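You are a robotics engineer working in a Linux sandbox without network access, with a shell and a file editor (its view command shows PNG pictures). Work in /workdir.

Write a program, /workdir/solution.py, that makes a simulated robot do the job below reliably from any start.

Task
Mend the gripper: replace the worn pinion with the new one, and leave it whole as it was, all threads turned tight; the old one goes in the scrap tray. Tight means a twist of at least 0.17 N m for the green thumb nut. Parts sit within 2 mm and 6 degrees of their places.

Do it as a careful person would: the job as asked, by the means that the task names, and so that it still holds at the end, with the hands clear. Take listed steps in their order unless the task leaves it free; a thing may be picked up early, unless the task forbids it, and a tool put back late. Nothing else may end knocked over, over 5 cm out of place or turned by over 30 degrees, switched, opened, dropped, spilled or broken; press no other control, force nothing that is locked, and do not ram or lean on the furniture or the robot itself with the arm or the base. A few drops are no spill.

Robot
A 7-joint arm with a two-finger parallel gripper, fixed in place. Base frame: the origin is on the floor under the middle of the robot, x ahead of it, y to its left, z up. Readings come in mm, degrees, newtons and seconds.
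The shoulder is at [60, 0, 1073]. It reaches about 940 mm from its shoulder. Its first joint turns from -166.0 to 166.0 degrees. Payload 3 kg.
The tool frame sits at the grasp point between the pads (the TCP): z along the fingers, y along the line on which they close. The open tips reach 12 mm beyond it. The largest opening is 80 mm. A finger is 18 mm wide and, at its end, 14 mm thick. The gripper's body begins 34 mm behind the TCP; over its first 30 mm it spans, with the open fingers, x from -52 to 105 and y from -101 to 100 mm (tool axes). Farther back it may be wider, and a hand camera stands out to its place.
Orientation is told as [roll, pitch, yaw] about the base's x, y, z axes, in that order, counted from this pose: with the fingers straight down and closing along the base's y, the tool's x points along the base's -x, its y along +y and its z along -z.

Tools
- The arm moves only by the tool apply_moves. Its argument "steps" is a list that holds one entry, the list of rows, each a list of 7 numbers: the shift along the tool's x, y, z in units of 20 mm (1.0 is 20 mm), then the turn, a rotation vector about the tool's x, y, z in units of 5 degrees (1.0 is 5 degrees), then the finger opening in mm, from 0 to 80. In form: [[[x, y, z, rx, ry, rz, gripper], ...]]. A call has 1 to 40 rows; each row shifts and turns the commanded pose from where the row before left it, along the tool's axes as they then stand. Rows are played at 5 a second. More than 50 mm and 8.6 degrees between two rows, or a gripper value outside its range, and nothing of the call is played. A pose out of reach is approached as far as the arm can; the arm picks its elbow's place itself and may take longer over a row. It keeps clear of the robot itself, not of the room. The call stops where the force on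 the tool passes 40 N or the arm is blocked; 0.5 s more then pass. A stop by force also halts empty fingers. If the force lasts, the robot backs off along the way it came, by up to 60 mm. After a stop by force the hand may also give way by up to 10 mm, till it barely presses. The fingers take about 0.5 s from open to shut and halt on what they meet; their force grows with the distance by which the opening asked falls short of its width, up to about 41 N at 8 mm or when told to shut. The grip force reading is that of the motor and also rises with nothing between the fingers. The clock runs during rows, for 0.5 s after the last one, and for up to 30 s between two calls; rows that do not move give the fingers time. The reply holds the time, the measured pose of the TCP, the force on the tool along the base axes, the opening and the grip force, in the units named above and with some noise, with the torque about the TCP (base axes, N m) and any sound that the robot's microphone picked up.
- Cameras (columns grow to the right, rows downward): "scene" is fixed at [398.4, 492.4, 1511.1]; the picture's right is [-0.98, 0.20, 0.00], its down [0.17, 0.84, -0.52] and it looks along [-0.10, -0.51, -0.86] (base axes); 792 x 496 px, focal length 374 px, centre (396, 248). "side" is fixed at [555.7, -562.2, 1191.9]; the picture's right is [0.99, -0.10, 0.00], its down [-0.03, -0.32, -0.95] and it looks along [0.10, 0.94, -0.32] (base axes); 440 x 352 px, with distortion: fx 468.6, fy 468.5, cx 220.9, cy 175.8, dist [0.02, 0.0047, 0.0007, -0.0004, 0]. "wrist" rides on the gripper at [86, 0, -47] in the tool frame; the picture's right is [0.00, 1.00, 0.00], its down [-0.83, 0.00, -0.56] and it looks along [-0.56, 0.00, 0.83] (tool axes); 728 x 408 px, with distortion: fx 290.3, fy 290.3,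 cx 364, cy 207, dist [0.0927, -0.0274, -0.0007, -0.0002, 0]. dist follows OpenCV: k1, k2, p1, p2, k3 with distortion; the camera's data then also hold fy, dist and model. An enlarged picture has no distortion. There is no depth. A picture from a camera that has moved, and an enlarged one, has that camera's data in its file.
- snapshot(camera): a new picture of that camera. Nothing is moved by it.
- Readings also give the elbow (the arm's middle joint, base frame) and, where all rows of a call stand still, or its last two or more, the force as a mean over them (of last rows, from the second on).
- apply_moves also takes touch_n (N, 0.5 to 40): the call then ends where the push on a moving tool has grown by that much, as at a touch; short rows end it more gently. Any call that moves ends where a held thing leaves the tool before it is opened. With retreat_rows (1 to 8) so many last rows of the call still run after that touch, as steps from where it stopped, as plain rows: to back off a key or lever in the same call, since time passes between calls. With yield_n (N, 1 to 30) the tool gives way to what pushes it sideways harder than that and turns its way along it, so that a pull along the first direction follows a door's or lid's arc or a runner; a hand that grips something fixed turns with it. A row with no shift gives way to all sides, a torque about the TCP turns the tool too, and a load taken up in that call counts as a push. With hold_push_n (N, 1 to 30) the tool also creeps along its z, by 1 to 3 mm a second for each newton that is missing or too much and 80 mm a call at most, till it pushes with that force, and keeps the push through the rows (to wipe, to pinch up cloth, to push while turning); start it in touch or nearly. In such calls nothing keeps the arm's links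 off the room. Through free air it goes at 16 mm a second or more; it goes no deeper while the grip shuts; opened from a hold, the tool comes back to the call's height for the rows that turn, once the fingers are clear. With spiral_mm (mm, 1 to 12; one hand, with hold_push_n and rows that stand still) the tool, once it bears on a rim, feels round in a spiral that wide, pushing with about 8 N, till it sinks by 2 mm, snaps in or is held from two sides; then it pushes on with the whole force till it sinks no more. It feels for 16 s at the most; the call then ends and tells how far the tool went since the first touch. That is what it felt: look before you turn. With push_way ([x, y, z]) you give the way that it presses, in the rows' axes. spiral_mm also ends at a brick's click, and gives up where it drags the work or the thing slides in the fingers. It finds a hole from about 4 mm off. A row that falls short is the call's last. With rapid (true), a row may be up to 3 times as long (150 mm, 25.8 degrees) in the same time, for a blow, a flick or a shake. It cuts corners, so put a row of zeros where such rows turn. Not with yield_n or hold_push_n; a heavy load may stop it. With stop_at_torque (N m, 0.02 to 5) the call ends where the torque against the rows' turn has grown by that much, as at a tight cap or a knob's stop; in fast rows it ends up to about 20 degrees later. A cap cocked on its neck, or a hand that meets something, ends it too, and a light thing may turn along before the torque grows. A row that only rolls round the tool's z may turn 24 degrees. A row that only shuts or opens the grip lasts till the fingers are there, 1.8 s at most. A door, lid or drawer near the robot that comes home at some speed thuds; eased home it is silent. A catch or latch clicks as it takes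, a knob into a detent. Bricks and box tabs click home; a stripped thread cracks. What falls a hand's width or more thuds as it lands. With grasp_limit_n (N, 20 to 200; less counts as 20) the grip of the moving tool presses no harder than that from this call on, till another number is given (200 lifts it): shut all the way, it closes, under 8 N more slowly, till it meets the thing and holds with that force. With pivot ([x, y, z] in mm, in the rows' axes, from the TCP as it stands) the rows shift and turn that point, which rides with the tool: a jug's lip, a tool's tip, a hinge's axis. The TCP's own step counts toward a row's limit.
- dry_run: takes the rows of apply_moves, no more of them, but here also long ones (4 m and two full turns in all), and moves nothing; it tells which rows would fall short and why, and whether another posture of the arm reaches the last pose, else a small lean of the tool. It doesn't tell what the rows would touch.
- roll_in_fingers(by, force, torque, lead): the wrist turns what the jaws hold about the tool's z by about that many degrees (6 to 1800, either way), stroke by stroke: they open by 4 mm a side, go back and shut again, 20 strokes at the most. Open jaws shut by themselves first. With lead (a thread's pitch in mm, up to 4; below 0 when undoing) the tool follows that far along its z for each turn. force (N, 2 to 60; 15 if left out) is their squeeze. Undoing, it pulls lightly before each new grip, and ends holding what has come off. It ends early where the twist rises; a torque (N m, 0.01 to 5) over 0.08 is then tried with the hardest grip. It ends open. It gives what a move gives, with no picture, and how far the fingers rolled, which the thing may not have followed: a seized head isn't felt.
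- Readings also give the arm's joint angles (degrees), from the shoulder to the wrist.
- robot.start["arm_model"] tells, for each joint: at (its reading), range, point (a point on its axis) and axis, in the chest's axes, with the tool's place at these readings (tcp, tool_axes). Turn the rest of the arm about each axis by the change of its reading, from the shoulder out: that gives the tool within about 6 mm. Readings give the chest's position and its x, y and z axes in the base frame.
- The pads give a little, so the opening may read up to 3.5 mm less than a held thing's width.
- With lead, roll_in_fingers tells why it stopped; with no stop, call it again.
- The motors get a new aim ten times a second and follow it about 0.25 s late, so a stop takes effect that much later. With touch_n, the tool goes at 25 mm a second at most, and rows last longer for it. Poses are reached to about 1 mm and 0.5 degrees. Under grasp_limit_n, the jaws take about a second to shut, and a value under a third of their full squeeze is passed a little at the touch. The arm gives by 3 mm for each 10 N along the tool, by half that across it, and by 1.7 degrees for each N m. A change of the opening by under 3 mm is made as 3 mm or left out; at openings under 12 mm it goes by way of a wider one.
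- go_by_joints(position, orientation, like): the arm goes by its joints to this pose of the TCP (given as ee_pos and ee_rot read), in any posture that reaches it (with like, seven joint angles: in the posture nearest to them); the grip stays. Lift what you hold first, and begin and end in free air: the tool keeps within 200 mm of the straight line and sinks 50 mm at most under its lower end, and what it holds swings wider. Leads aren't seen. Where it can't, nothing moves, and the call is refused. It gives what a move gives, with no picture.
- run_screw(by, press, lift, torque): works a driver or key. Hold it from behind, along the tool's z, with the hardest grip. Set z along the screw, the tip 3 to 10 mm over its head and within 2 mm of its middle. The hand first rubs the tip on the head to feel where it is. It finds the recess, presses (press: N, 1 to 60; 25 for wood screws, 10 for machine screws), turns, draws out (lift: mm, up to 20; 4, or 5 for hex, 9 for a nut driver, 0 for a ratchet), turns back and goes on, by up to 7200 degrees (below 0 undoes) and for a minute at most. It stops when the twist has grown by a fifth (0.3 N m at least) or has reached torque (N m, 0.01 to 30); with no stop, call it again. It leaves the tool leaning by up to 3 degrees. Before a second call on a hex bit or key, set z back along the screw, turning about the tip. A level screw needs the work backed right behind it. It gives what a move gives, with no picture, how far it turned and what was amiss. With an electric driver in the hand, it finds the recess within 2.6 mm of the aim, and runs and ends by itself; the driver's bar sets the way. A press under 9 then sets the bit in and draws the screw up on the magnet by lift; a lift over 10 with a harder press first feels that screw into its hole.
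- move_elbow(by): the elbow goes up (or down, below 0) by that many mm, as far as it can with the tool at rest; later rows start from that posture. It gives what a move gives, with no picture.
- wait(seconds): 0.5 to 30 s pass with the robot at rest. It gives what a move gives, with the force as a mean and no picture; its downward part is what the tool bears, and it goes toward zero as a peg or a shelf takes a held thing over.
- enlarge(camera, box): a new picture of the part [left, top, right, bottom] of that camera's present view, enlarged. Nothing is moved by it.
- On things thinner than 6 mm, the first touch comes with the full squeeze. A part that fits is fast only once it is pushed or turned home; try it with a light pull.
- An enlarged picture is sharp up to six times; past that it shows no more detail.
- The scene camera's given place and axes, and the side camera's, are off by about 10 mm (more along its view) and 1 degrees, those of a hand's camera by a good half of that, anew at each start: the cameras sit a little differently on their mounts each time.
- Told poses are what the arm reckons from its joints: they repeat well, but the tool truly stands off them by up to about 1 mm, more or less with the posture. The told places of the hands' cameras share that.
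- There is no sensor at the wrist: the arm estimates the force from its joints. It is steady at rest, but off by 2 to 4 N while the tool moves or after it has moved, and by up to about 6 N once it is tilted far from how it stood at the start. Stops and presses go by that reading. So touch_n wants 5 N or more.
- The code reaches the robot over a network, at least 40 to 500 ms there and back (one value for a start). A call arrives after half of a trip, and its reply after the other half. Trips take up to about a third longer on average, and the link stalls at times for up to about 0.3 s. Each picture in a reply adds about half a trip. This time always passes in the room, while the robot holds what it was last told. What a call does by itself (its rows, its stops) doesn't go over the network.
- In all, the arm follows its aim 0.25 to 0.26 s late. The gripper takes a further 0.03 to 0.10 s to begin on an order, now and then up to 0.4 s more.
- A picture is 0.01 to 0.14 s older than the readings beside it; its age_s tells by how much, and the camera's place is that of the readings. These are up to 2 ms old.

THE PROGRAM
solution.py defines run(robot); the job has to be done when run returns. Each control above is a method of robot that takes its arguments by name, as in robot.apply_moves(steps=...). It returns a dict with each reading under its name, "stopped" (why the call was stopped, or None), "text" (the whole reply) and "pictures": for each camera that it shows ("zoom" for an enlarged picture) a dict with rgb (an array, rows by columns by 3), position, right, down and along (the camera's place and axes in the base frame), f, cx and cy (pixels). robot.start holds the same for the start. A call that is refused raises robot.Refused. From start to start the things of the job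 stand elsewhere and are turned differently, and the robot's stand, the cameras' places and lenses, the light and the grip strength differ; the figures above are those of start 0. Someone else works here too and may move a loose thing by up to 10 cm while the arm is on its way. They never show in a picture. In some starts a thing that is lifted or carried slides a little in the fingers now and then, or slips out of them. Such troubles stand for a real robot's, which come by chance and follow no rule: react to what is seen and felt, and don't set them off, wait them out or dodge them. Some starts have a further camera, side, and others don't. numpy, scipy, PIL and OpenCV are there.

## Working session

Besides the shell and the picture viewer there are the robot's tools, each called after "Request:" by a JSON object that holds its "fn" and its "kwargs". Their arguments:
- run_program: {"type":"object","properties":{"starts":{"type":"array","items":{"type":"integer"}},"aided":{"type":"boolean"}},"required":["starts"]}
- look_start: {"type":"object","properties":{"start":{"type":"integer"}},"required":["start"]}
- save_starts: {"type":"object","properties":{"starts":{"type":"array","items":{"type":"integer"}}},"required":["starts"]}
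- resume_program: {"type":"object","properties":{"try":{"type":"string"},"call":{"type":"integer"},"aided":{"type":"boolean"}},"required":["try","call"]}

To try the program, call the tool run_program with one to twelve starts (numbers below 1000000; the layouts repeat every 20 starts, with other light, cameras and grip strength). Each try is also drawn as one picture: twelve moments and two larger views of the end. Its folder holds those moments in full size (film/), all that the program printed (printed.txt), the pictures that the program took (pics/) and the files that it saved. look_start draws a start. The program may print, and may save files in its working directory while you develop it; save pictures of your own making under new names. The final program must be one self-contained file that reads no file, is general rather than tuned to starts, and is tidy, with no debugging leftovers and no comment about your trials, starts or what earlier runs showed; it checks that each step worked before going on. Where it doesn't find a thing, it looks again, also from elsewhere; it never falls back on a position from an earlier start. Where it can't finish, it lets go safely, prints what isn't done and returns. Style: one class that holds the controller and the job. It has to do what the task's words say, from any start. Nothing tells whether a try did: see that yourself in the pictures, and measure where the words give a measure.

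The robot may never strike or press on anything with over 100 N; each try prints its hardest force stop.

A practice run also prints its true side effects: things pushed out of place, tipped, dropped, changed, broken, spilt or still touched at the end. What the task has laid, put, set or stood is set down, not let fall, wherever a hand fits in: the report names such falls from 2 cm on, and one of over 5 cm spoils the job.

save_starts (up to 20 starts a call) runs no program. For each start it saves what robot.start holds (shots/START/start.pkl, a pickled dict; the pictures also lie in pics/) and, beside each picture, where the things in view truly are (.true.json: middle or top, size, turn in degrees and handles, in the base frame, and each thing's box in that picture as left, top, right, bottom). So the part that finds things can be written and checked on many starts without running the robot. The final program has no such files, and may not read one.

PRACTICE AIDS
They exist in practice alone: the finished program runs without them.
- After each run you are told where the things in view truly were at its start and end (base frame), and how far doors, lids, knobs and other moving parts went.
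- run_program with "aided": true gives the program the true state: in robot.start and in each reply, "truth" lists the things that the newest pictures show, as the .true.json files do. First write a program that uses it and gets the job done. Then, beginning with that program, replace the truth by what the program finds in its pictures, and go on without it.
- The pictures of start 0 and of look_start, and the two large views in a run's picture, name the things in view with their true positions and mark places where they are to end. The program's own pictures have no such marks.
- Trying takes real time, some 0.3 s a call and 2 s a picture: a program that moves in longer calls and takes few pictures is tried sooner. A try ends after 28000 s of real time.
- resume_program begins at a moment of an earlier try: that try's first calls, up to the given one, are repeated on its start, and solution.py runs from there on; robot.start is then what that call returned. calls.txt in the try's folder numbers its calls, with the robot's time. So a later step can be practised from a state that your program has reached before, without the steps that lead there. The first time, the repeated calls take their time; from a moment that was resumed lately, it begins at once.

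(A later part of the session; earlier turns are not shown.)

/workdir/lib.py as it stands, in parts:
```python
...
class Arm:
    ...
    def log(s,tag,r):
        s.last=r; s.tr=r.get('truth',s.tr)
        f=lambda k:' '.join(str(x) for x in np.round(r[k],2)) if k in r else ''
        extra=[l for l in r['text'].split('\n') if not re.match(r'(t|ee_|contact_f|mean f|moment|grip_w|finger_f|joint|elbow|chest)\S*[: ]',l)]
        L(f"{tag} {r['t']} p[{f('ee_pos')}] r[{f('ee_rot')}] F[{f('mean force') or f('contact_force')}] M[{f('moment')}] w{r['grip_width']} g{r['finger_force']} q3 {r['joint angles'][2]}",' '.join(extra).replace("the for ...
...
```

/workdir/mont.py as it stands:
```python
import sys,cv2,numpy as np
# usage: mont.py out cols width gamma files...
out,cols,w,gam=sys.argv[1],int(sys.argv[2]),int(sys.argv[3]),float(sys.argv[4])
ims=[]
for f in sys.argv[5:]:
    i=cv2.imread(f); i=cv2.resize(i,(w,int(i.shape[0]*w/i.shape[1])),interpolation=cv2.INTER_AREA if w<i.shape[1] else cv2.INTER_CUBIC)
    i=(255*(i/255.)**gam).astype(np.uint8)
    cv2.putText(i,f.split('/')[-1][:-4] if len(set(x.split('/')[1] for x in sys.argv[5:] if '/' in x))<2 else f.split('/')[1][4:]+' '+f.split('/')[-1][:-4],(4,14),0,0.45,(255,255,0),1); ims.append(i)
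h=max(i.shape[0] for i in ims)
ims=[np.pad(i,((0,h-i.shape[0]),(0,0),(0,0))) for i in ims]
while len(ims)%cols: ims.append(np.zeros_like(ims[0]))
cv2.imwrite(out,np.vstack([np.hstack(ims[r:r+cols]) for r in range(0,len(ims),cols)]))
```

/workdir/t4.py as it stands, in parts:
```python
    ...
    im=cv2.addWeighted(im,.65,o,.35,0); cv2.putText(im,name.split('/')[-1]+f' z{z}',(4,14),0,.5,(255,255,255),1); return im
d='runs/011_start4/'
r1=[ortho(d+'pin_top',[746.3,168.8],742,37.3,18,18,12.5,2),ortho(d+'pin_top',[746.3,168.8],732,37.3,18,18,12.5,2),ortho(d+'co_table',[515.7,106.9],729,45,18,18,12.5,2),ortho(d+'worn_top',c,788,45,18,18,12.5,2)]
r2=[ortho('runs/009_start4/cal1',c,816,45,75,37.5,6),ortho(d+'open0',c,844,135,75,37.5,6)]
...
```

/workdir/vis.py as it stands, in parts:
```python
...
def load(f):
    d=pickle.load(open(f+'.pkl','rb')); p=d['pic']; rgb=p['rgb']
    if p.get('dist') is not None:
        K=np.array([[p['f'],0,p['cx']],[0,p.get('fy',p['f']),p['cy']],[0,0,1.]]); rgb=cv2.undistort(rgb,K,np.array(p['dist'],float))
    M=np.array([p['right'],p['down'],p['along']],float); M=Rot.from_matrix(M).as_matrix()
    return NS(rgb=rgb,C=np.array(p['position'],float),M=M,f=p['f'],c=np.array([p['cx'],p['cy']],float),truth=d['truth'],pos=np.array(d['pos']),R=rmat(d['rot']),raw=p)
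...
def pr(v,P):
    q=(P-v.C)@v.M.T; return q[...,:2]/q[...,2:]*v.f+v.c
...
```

View /workdir/v/a.png

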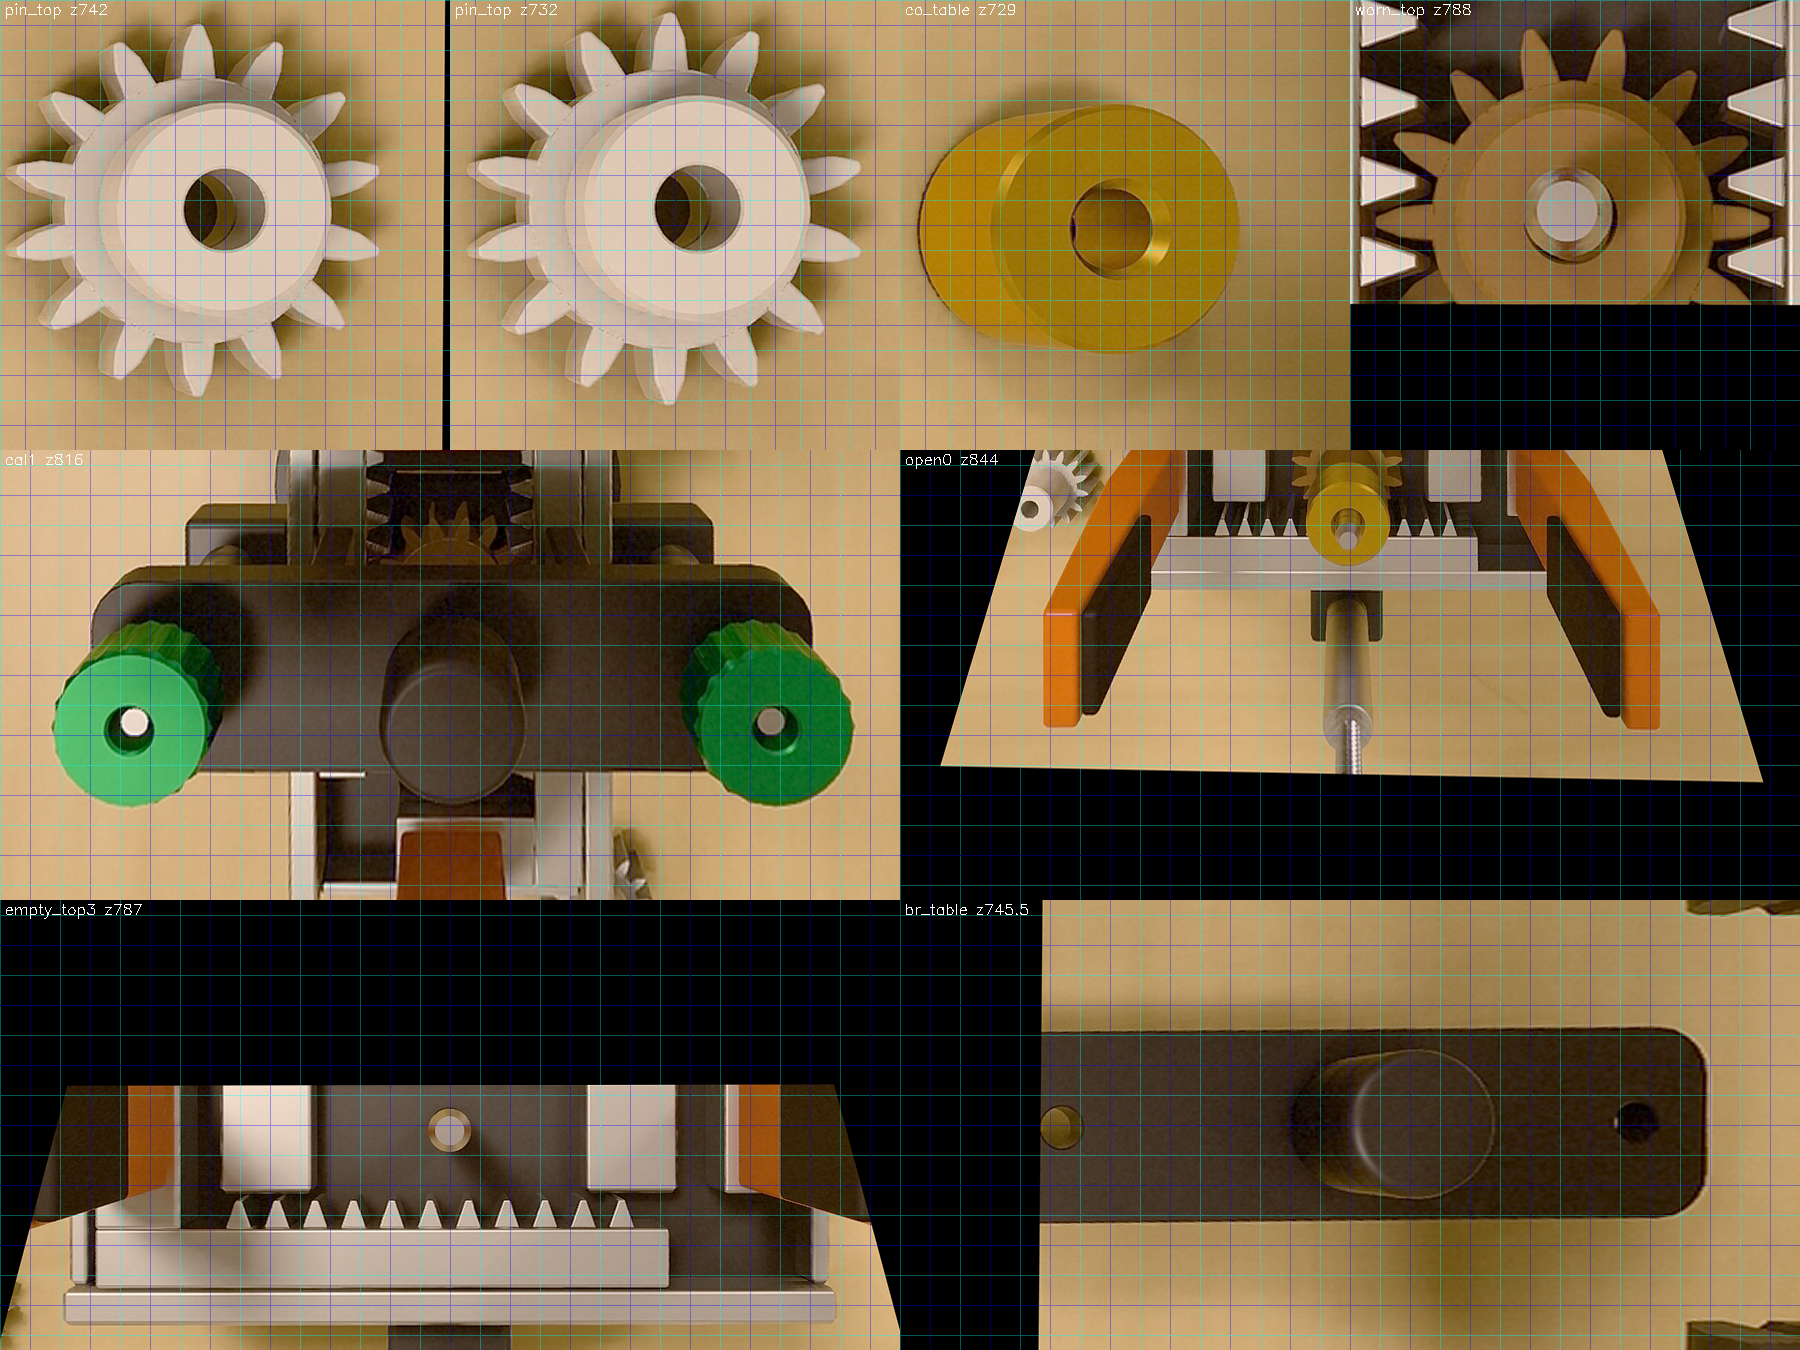

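```bash
cd /workdir; cat > t5.py <<'E'
from vis import *
import glob
def feat(rgb,s=1.0):
    x=np.log(cv2.GaussianBlur(rgb.astype(np.float32),(0,0),s)+6); return np.stack([x[...,0]-x[...,1],x[...,2]-x[...,1],x.mean(-1)],-1)
tiles=[]
for d,n in (('runs/011_start4','top2'),('runs/011_start9','top2'),('runs/011_start13','top2'),('runs/010_start15','over0'),('runs/010_start3','over0'),('runs/010_start6','over0')):
    v=load(f'{d}/{n}'); F=feat(v.rgb); t=np.median(F[20:150,200:500].reshape(-1,3),0); D=F-t; print(d,t.round(2))
    a=np.clip(128+D[...,0]*400,0,255); b=np.clip(128+D[...,1]*200,0,255); c=np.clip(200+D[...,2]*90,0,255)
    tiles.append(np.hstack([v.rgb[:300,120:600]]+[np.repeat(x[:300,120:600,None],3,2).astype(np.uint8) for x in(a,b,c)]))
cv2.imwrite('v/a.png',np.vstack(tiles)[...,::-1])
for d in ('runs/011_start4','runs/011_start9','runs/011_start13'):
    v=load(d+'/top2'); F=feat(v.rgb,.6); t=np.median(F[20:150,200:500].reshape(-1,3),0)
    for n in ('top2','co_far','pin_top','worn_top','tray'):
        try: w=load(d+'/'+n)
        except: continue
        G=feat(w.rgb,.6)-t; tab=np.median(G[(abs(G[...,0])<.08)&(abs(G[...,1])<.15)],0); print(d[5:],n,'table',tab.round(2))
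import pickle
m=pickle.load(open('shots/0/start.pkl','rb'))['arm_model']; print(m)
E
python t5.py; tail -3 runs/010_start0/printed.txt | cut -c1-200;  grep -B2 "out of reach" runs/010_start{0,17,19}/printed.txt | grep -v "raise\|~~\|File" | cut -c1-130,330-800 | head -12
```

```text
runs/011_start4 [ 0.3  -0.55  4.91]
runs/011_start9 [ 0.19 -0.44  5.18]
runs/011_start13 [ 0.17 -0.45  4.96]
runs/010_start15 [ 0.13 -0.37  5.13]
runs/010_start3 [ 0.24 -0.57  4.99]
runs/010_start6 [ 0.21 -0.47  4.97]
011_start4 top2 table [ 0.   -0.02 -0.05]
011_start4 co_far table [ 0.   -0.02 -0.05]
011_start4 pin_top table [ 0.01 -0.03 -0.15]
011_start4 worn_top table [-0.    0.04 -0.05]
011_start4 tray table [ 0.01 -0.02 -0.03]
011_start9 top2 table [ 0.   -0.01 -0.05]
011_start9 co_far table [ 0.   -0.01 -0.12]
011_start9 pin_top table [ 0.   -0.02 -0.22]
011_start9 worn_top table [-0.    0.02 -0.11]
011_start9 tray table [ 0.01 -0.02 -0.1 ]
011_start13 top2 table [ 0.   -0.01 -0.05]
011_start13 pin_top table [-0.    0.01  0.09]
011_start13 worn_top table [-0.01  0.06  0.14]
011_start13 tray table [ 0.01 -0.03 -0.06]
{'at': [15.54, -37.17, 1.56, 146.12, 1.01, 71.06, 16.49], 'range': [[-164.0, 164.0], [-99.0, 99.0], [-164.0, 164.0], [6.0, 174.0], [-164.0, 164.0], [-33.0, 179.0], [-209.0, 119.0]], 'point': [[60.0, 0.0, 0.0], [60.0, 0.0, 0.0], [-123.9, -51.1, 251.8], [-61.2, -31.4, 301.6], [312.4, 80.5, 254.9], [312.4, 80.5, 254.9], [396.7, 105.4, 147.9]], 'axis': [[0.0, 0.0, 1.0], [-0.2679, 0.9635, 0.0], [-0.582, -0.1618, 0.7969], [-0.2886, 0.9573, -0.0164], [0.907, 0.2679, -0.3249], [-0.2832, 0.9591, 0.0002], [-0.0004, 0.0001, -1.0]], 'slides': [False, False, False, False, False, False, False], 'tcp': [396.7, 105.4, 47.9], 'tool_axes': [[-1.0, 0.0008, 0.0004], [0.0008, 1.0, 0.0001], [-0.0004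, 0.0001, -1.0]]}
    if 'out of reach' in r['text'] or (r['stopped'] and not ('touch_n' in kw or 'stop_at_torque' in kw)): raise RuntimeError('stopped')
                                                                                                          ^^^^^^^^^^^^^^^^^^^^^^^^^^^^^
RuntimeError: stopped
runs/010_start0/printed.txt-go 46 | t: 37.0; ee_pos: [738.9, 329.1, 899.6]; ee_rot: [0.0, 0.0, 45.1]; contact_force: [0.2, -1.7, -
runs/010_start0/printed.txt-go 48 | t: 38.4; ee_pos: [647.0, 284.5, 899.8]; ee_rot: [0.0, -0.1, 45.1]; contact_force: [1.5, -1.0, 
runs/010_start0/printed.txt:go 54 | t: 41.7; ee_pos: [838.6, 212.1, 900.2]; ee_rot: [0.0, -0.1, 45.1]; contact_force: [0.9, -1.5,  is stretched; short by 34.0 mm and 0.0 degrees); joints allow a turn about the tool's z of: [150.0, -180.0]
--
--
runs/010_start17/printed.txt-go 46 | t: 33.7; ee_pos: [704.4, 364.3, 900.3]; ee_rot: [-0.1, 0.0, 45.1]; contact_force: [2.5, -2.1,
runs/010_start17/printed.txt-go 48 | t: 35.0; ee_pos: [726.4, 246.6, 899.7]; ee_rot: [0.0, -0.2, 45.2]; contact_force: [1.4, -2.0,
runs/010_start17/printed.txt:go 52 | t: 37.0; ee_pos: [833.4, 229.0, 900.1]; ee_rot: [-0.1, 0.0, 45.1]; contact_force: [1.7, -2.0,m is stretched; short by 3.0 mm and 0.0 degrees); joints allow a turn about the tool's z of: [150.0, -180.0]
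--
--
runs/010_start19/printed.txt-go 42 | t: 32.2; ee_pos: [632.2, 434.9, 841.8]; ee_rot: [-0.3, -0.1, 45.0]; contact_force: [1.8, 1.0,'s z of: [150.0, -220.0]
runs/010_start19/printed.txt-go 44 | t: 33.4; ee_pos: [632.1, 435.1, 899.4]; ee_rot: [-0.3, -0.1, 45.0]; contact_force: [1.3, 0.4,
```

View /workdir/v/a.png

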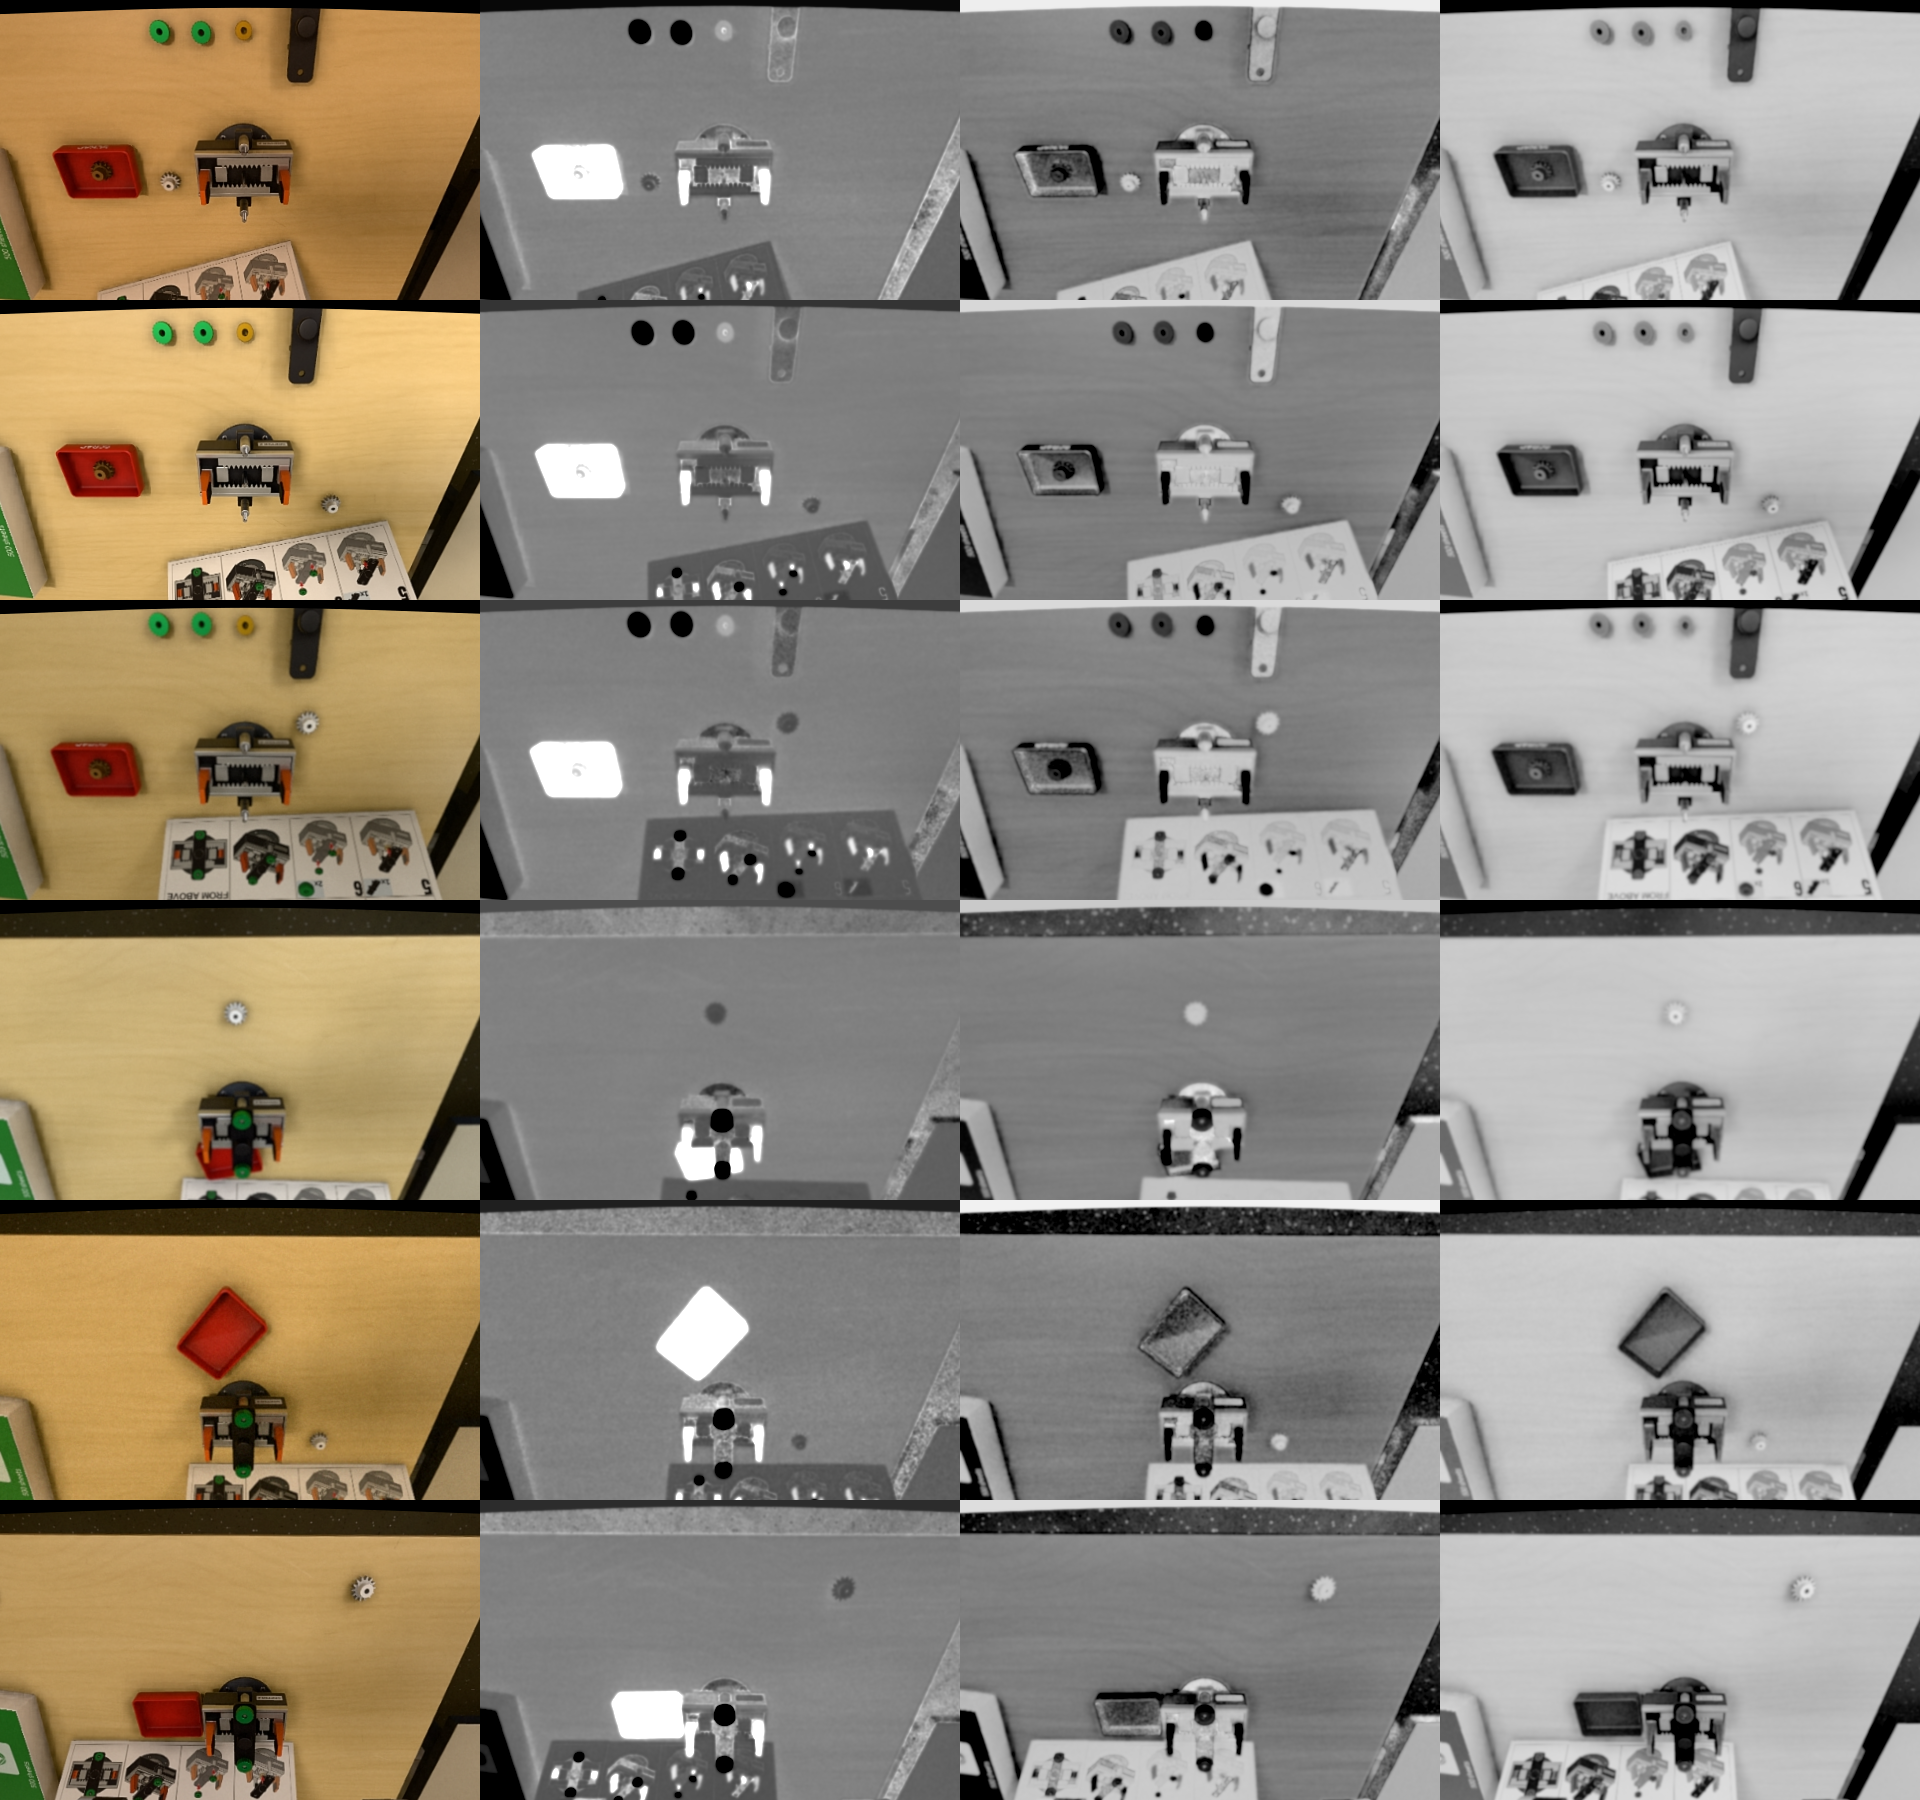

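```bash
cd /workdir; cat > t6.py <<'E'
from vis import *
def feat(rgb,s=1.0):
    x=np.log(cv2.GaussianBlur(rgb.astype(np.float32),(0,0),s)+6); return np.stack([x[...,0]-x[...,1],x[...,2]-x[...,1],x.mean(-1)],-1)
def st(tag,G): print(f'{tag:28s}',' '.join(str(np.percentile(G.reshape(-1,3)[:,k],[3,25,50,75,97]).round(2)) for k in range(3)))
d='runs/011_start4/'; t=np.median(feat(load(d+'top2').rgb)[20:150,200:500].reshape(-1,3),0)
def box(n,x0,y0,x1,y1,tag):
    G=feat(load(d+n).rgb)-t; s=728/606.7; st(tag,G[int(y0*s):int(y1*s),int(x0*s):int(x1*s)])
box('co_table',250,85,375,215,'brass'); box('co_table',385,130,405,210,'shadow collar'); box('pin_table',225,70,410,230,'white'); box('pin_table',430,100,460,190,'shadow pin')
box('worn_hand',235,120,380,190,'brown'); box('worn_top',260,20,360,100,'brown top'); box('br_table',275,40,350,250,'bridge'); box('br_table',230,160,255,215,'shadow br'); box('worn',220,10,410,90,'orange'); box('co_grip',60,55,200,68,'deep shadow')
for dd in ('runs/011_start9/','runs/011_start13/'):
    d=dd; v=load(d+'top2'); F=feat(v.rgb,.7); t=np.median(F[20:150,200:500].reshape(-1,3),0); G=F-t
    for x in v.truth:
        if 'centre' in x and x['name'] in('brass collar','pinion','worn pinion','gripper bridge','green thumb nut','scrap tray'):
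            P=np.array(x['centre'])+(np.array([25,-25,0]) if 'tray' in x['name'] else 0); q=pr(v,P).astype(int); st(x['name'],G[q[1]-6:q[1]+7,q[0]-5:q[0]+6])
    box('worn_hand',235,120,380,190,'brown'); box('worn_top',260,20,360,100,'brown top'); box('worn',240,20,390,70,'orange')
E
python t6.py; python mont.py v/a.png 2 700 0.8 runs/004_start1/hand0.png runs/004_start1/hand1.png
```

```text
brass                        [0.12 0.13 0.14 0.23 0.32] [-2.07 -1.92 -1.85 -1.75 -0.88] [-1.67 -1.25 -1.21 -1.15 -0.96]
shadow collar                [0.01 0.06 0.13 0.15 0.19] [-1.84 -1.64 -0.91 -0.44 -0.07] [-1.37 -1.19 -0.96 -0.79 -0.29]
white                        [-0.13 -0.13 -0.09 -0.05  0.05] [-0.28  0.2   0.3   0.37  0.38] [-1.12 -0.45 -0.07  0.16  0.27]
shadow pin                   [0.01 0.02 0.02 0.02 0.06] [-0.5  -0.15 -0.1  -0.08 -0.05] [-0.97 -0.43 -0.28 -0.26 -0.23]
brown                        [0.22 0.26 0.3  0.33 0.45] [-1.12 -0.96 -0.84 -0.64  0.04] [-2.4  -1.91 -1.72 -1.57 -1.26]
brown top                    [-0.13  0.18  0.19  0.21  0.28] [-1.   -0.51 -0.38 -0.33  0.4 ] [-1.59 -1.09 -0.85 -0.79 -0.11]
bridge                       [0.02 0.06 0.09 0.14 0.21] [-0.17 -0.02  0.13  0.17  0.31] [-2.68 -2.26 -1.97 -1.8  -1.66]
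shadow br                    [0.04 0.06 0.07 0.09 0.1 ] [-0.93 -0.82 -0.66 -0.39 -0.27] [-1.4  -1.31 -1.15 -0.83 -0.66]
orange                       [0.65 0.69 0.7  0.71 0.72] [-1.86 -1.78 -1.72 -1.66 -0.77] [-1.2  -1.16 -1.11 -1.07 -0.67]
deep shadow                  [0.02 0.03 0.04 0.05 0.07] [-0.59 -0.4  -0.32 -0.2  -0.14] [-0.93 -0.69 -0.57 -0.42 -0.3 ]
pinion                       [-0.14 -0.12 -0.1  -0.07 -0.02] [0.06 0.22 0.28 0.32 0.35] [-0.91 -0.59 -0.43 -0.15  0.  ]
brass collar                 [0.08 0.11 0.11 0.12 0.23] [-1.4  -1.24 -1.13 -1.03 -0.54] [-1.77 -1.04 -0.63 -0.58 -0.42]
gripper bridge               [-0.09 -0.08 -0.07 -0.07  0.04] [0.08 0.32 0.35 0.36 0.37] [-1.67 -1.31 -1.23 -1.15 -1.03]
green thumb nut              [-1.68 -1.64 -1.56 -1.49 -1.07] [-1.1  -0.42 -0.35 -0.33 -0.29] [-2.46 -0.99 -0.66 -0.63 -0.58]
green thumb nut              [-1.75 -1.71 -1.62 -1.53 -1.05] [-0.96 -0.4  -0.37 -0.34 -0.31] [-2.53 -1.07 -0.75 -0.72 -0.67]
worn pinion                  [0.17 0.22 0.28 0.37 0.57] [-1.11 -0.61 -0.41 -0.33 -0.25] [-2.02 -1.54 -1.21 -0.9  -0.79]
scrap tray                   [1.45 1.47 1.52 1.77 2.12] [-0.18 -0.12 -0.09 -0.06  0.03] [-2.31 -1.94 -1.53 -1.41 -1.36]
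brown                        [-0.05  0.27  0.29  0.32  0.43] [-1.3  -1.18 -1.07 -0.88  0.25] [-2.46 -2.04 -1.88 -1.73 -1.07]
brown top                    [-0.12  0.18  0.19  0.2   0.28] [-1.03 -0.43 -0.32 -0.26  0.38] [-1.83 -1.11 -0.9  -0.82 -0.21]
orange                       [0.69 0.71 0.71 0.72 0.73] [-2.07 -2.01 -1.96 -1.92 -1.86] [-1.4  -1.37 -1.35 -1.33 -1.31]
pinion                       [-0.13 -0.13 -0.12 -0.11 -0.09] [0.28 0.32 0.35 0.36 0.37] [-0.4  -0.04  0.1   0.25  0.33]
brass collar                 [0.03 0.09 0.11 0.11 0.19] [-1.67 -1.44 -1.33 -0.75 -0.11] [-1.62 -0.83 -0.69 -0.55 -0.31]
gripper bridge               [-0.11 -0.1  -0.09 -0.03  0.02] [-0.08  0.17  0.32  0.34  0.36] [-1.89 -1.59 -1.41 -1.34 -1.25]
green thumb nut              [-1.97 -1.86 -1.74 -1.23 -0.17] [-0.92 -0.41 -0.36 -0.34 -0.26] [-2.09 -0.82 -0.77 -0.73 -0.5 ]
green thumb nut              [-1.99 -1.89 -1.7  -1.11 -0.13] [-0.8  -0.37 -0.36 -0.35 -0.18] [-1.95 -0.88 -0.84 -0.7  -0.42]
worn pinion                  [0.2  0.3  0.37 0.47 1.31] [-1.14 -0.94 -0.8  -0.53 -0.21] [-1.84 -1.71 -1.6  -1.48 -0.88]
scrap tray                   [1.53 1.55 1.57 1.58 1.65] [-0.16 -0.13 -0.11 -0.09 -0.05] [-1.63 -1.5  -1.48 -1.45 -1.41]
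brown                        [0.19 0.24 0.27 0.31 0.41] [-1.19 -1.04 -0.88 -0.74 -0.27] [-2.23 -1.87 -1.64 -1.38 -1.05]
brown top                    [0.1  0.16 0.17 0.2  0.25] [-0.66 -0.34 -0.2  -0.16  0.04] [-2.45 -1.1  -0.73 -0.59 -0.51]
orange                       [0.62 0.69 0.7  0.7  0.71] [-1.92 -1.79 -1.71 -1.56 -0.38] [-1.07 -0.99 -0.96 -0.9  -0.42]
```

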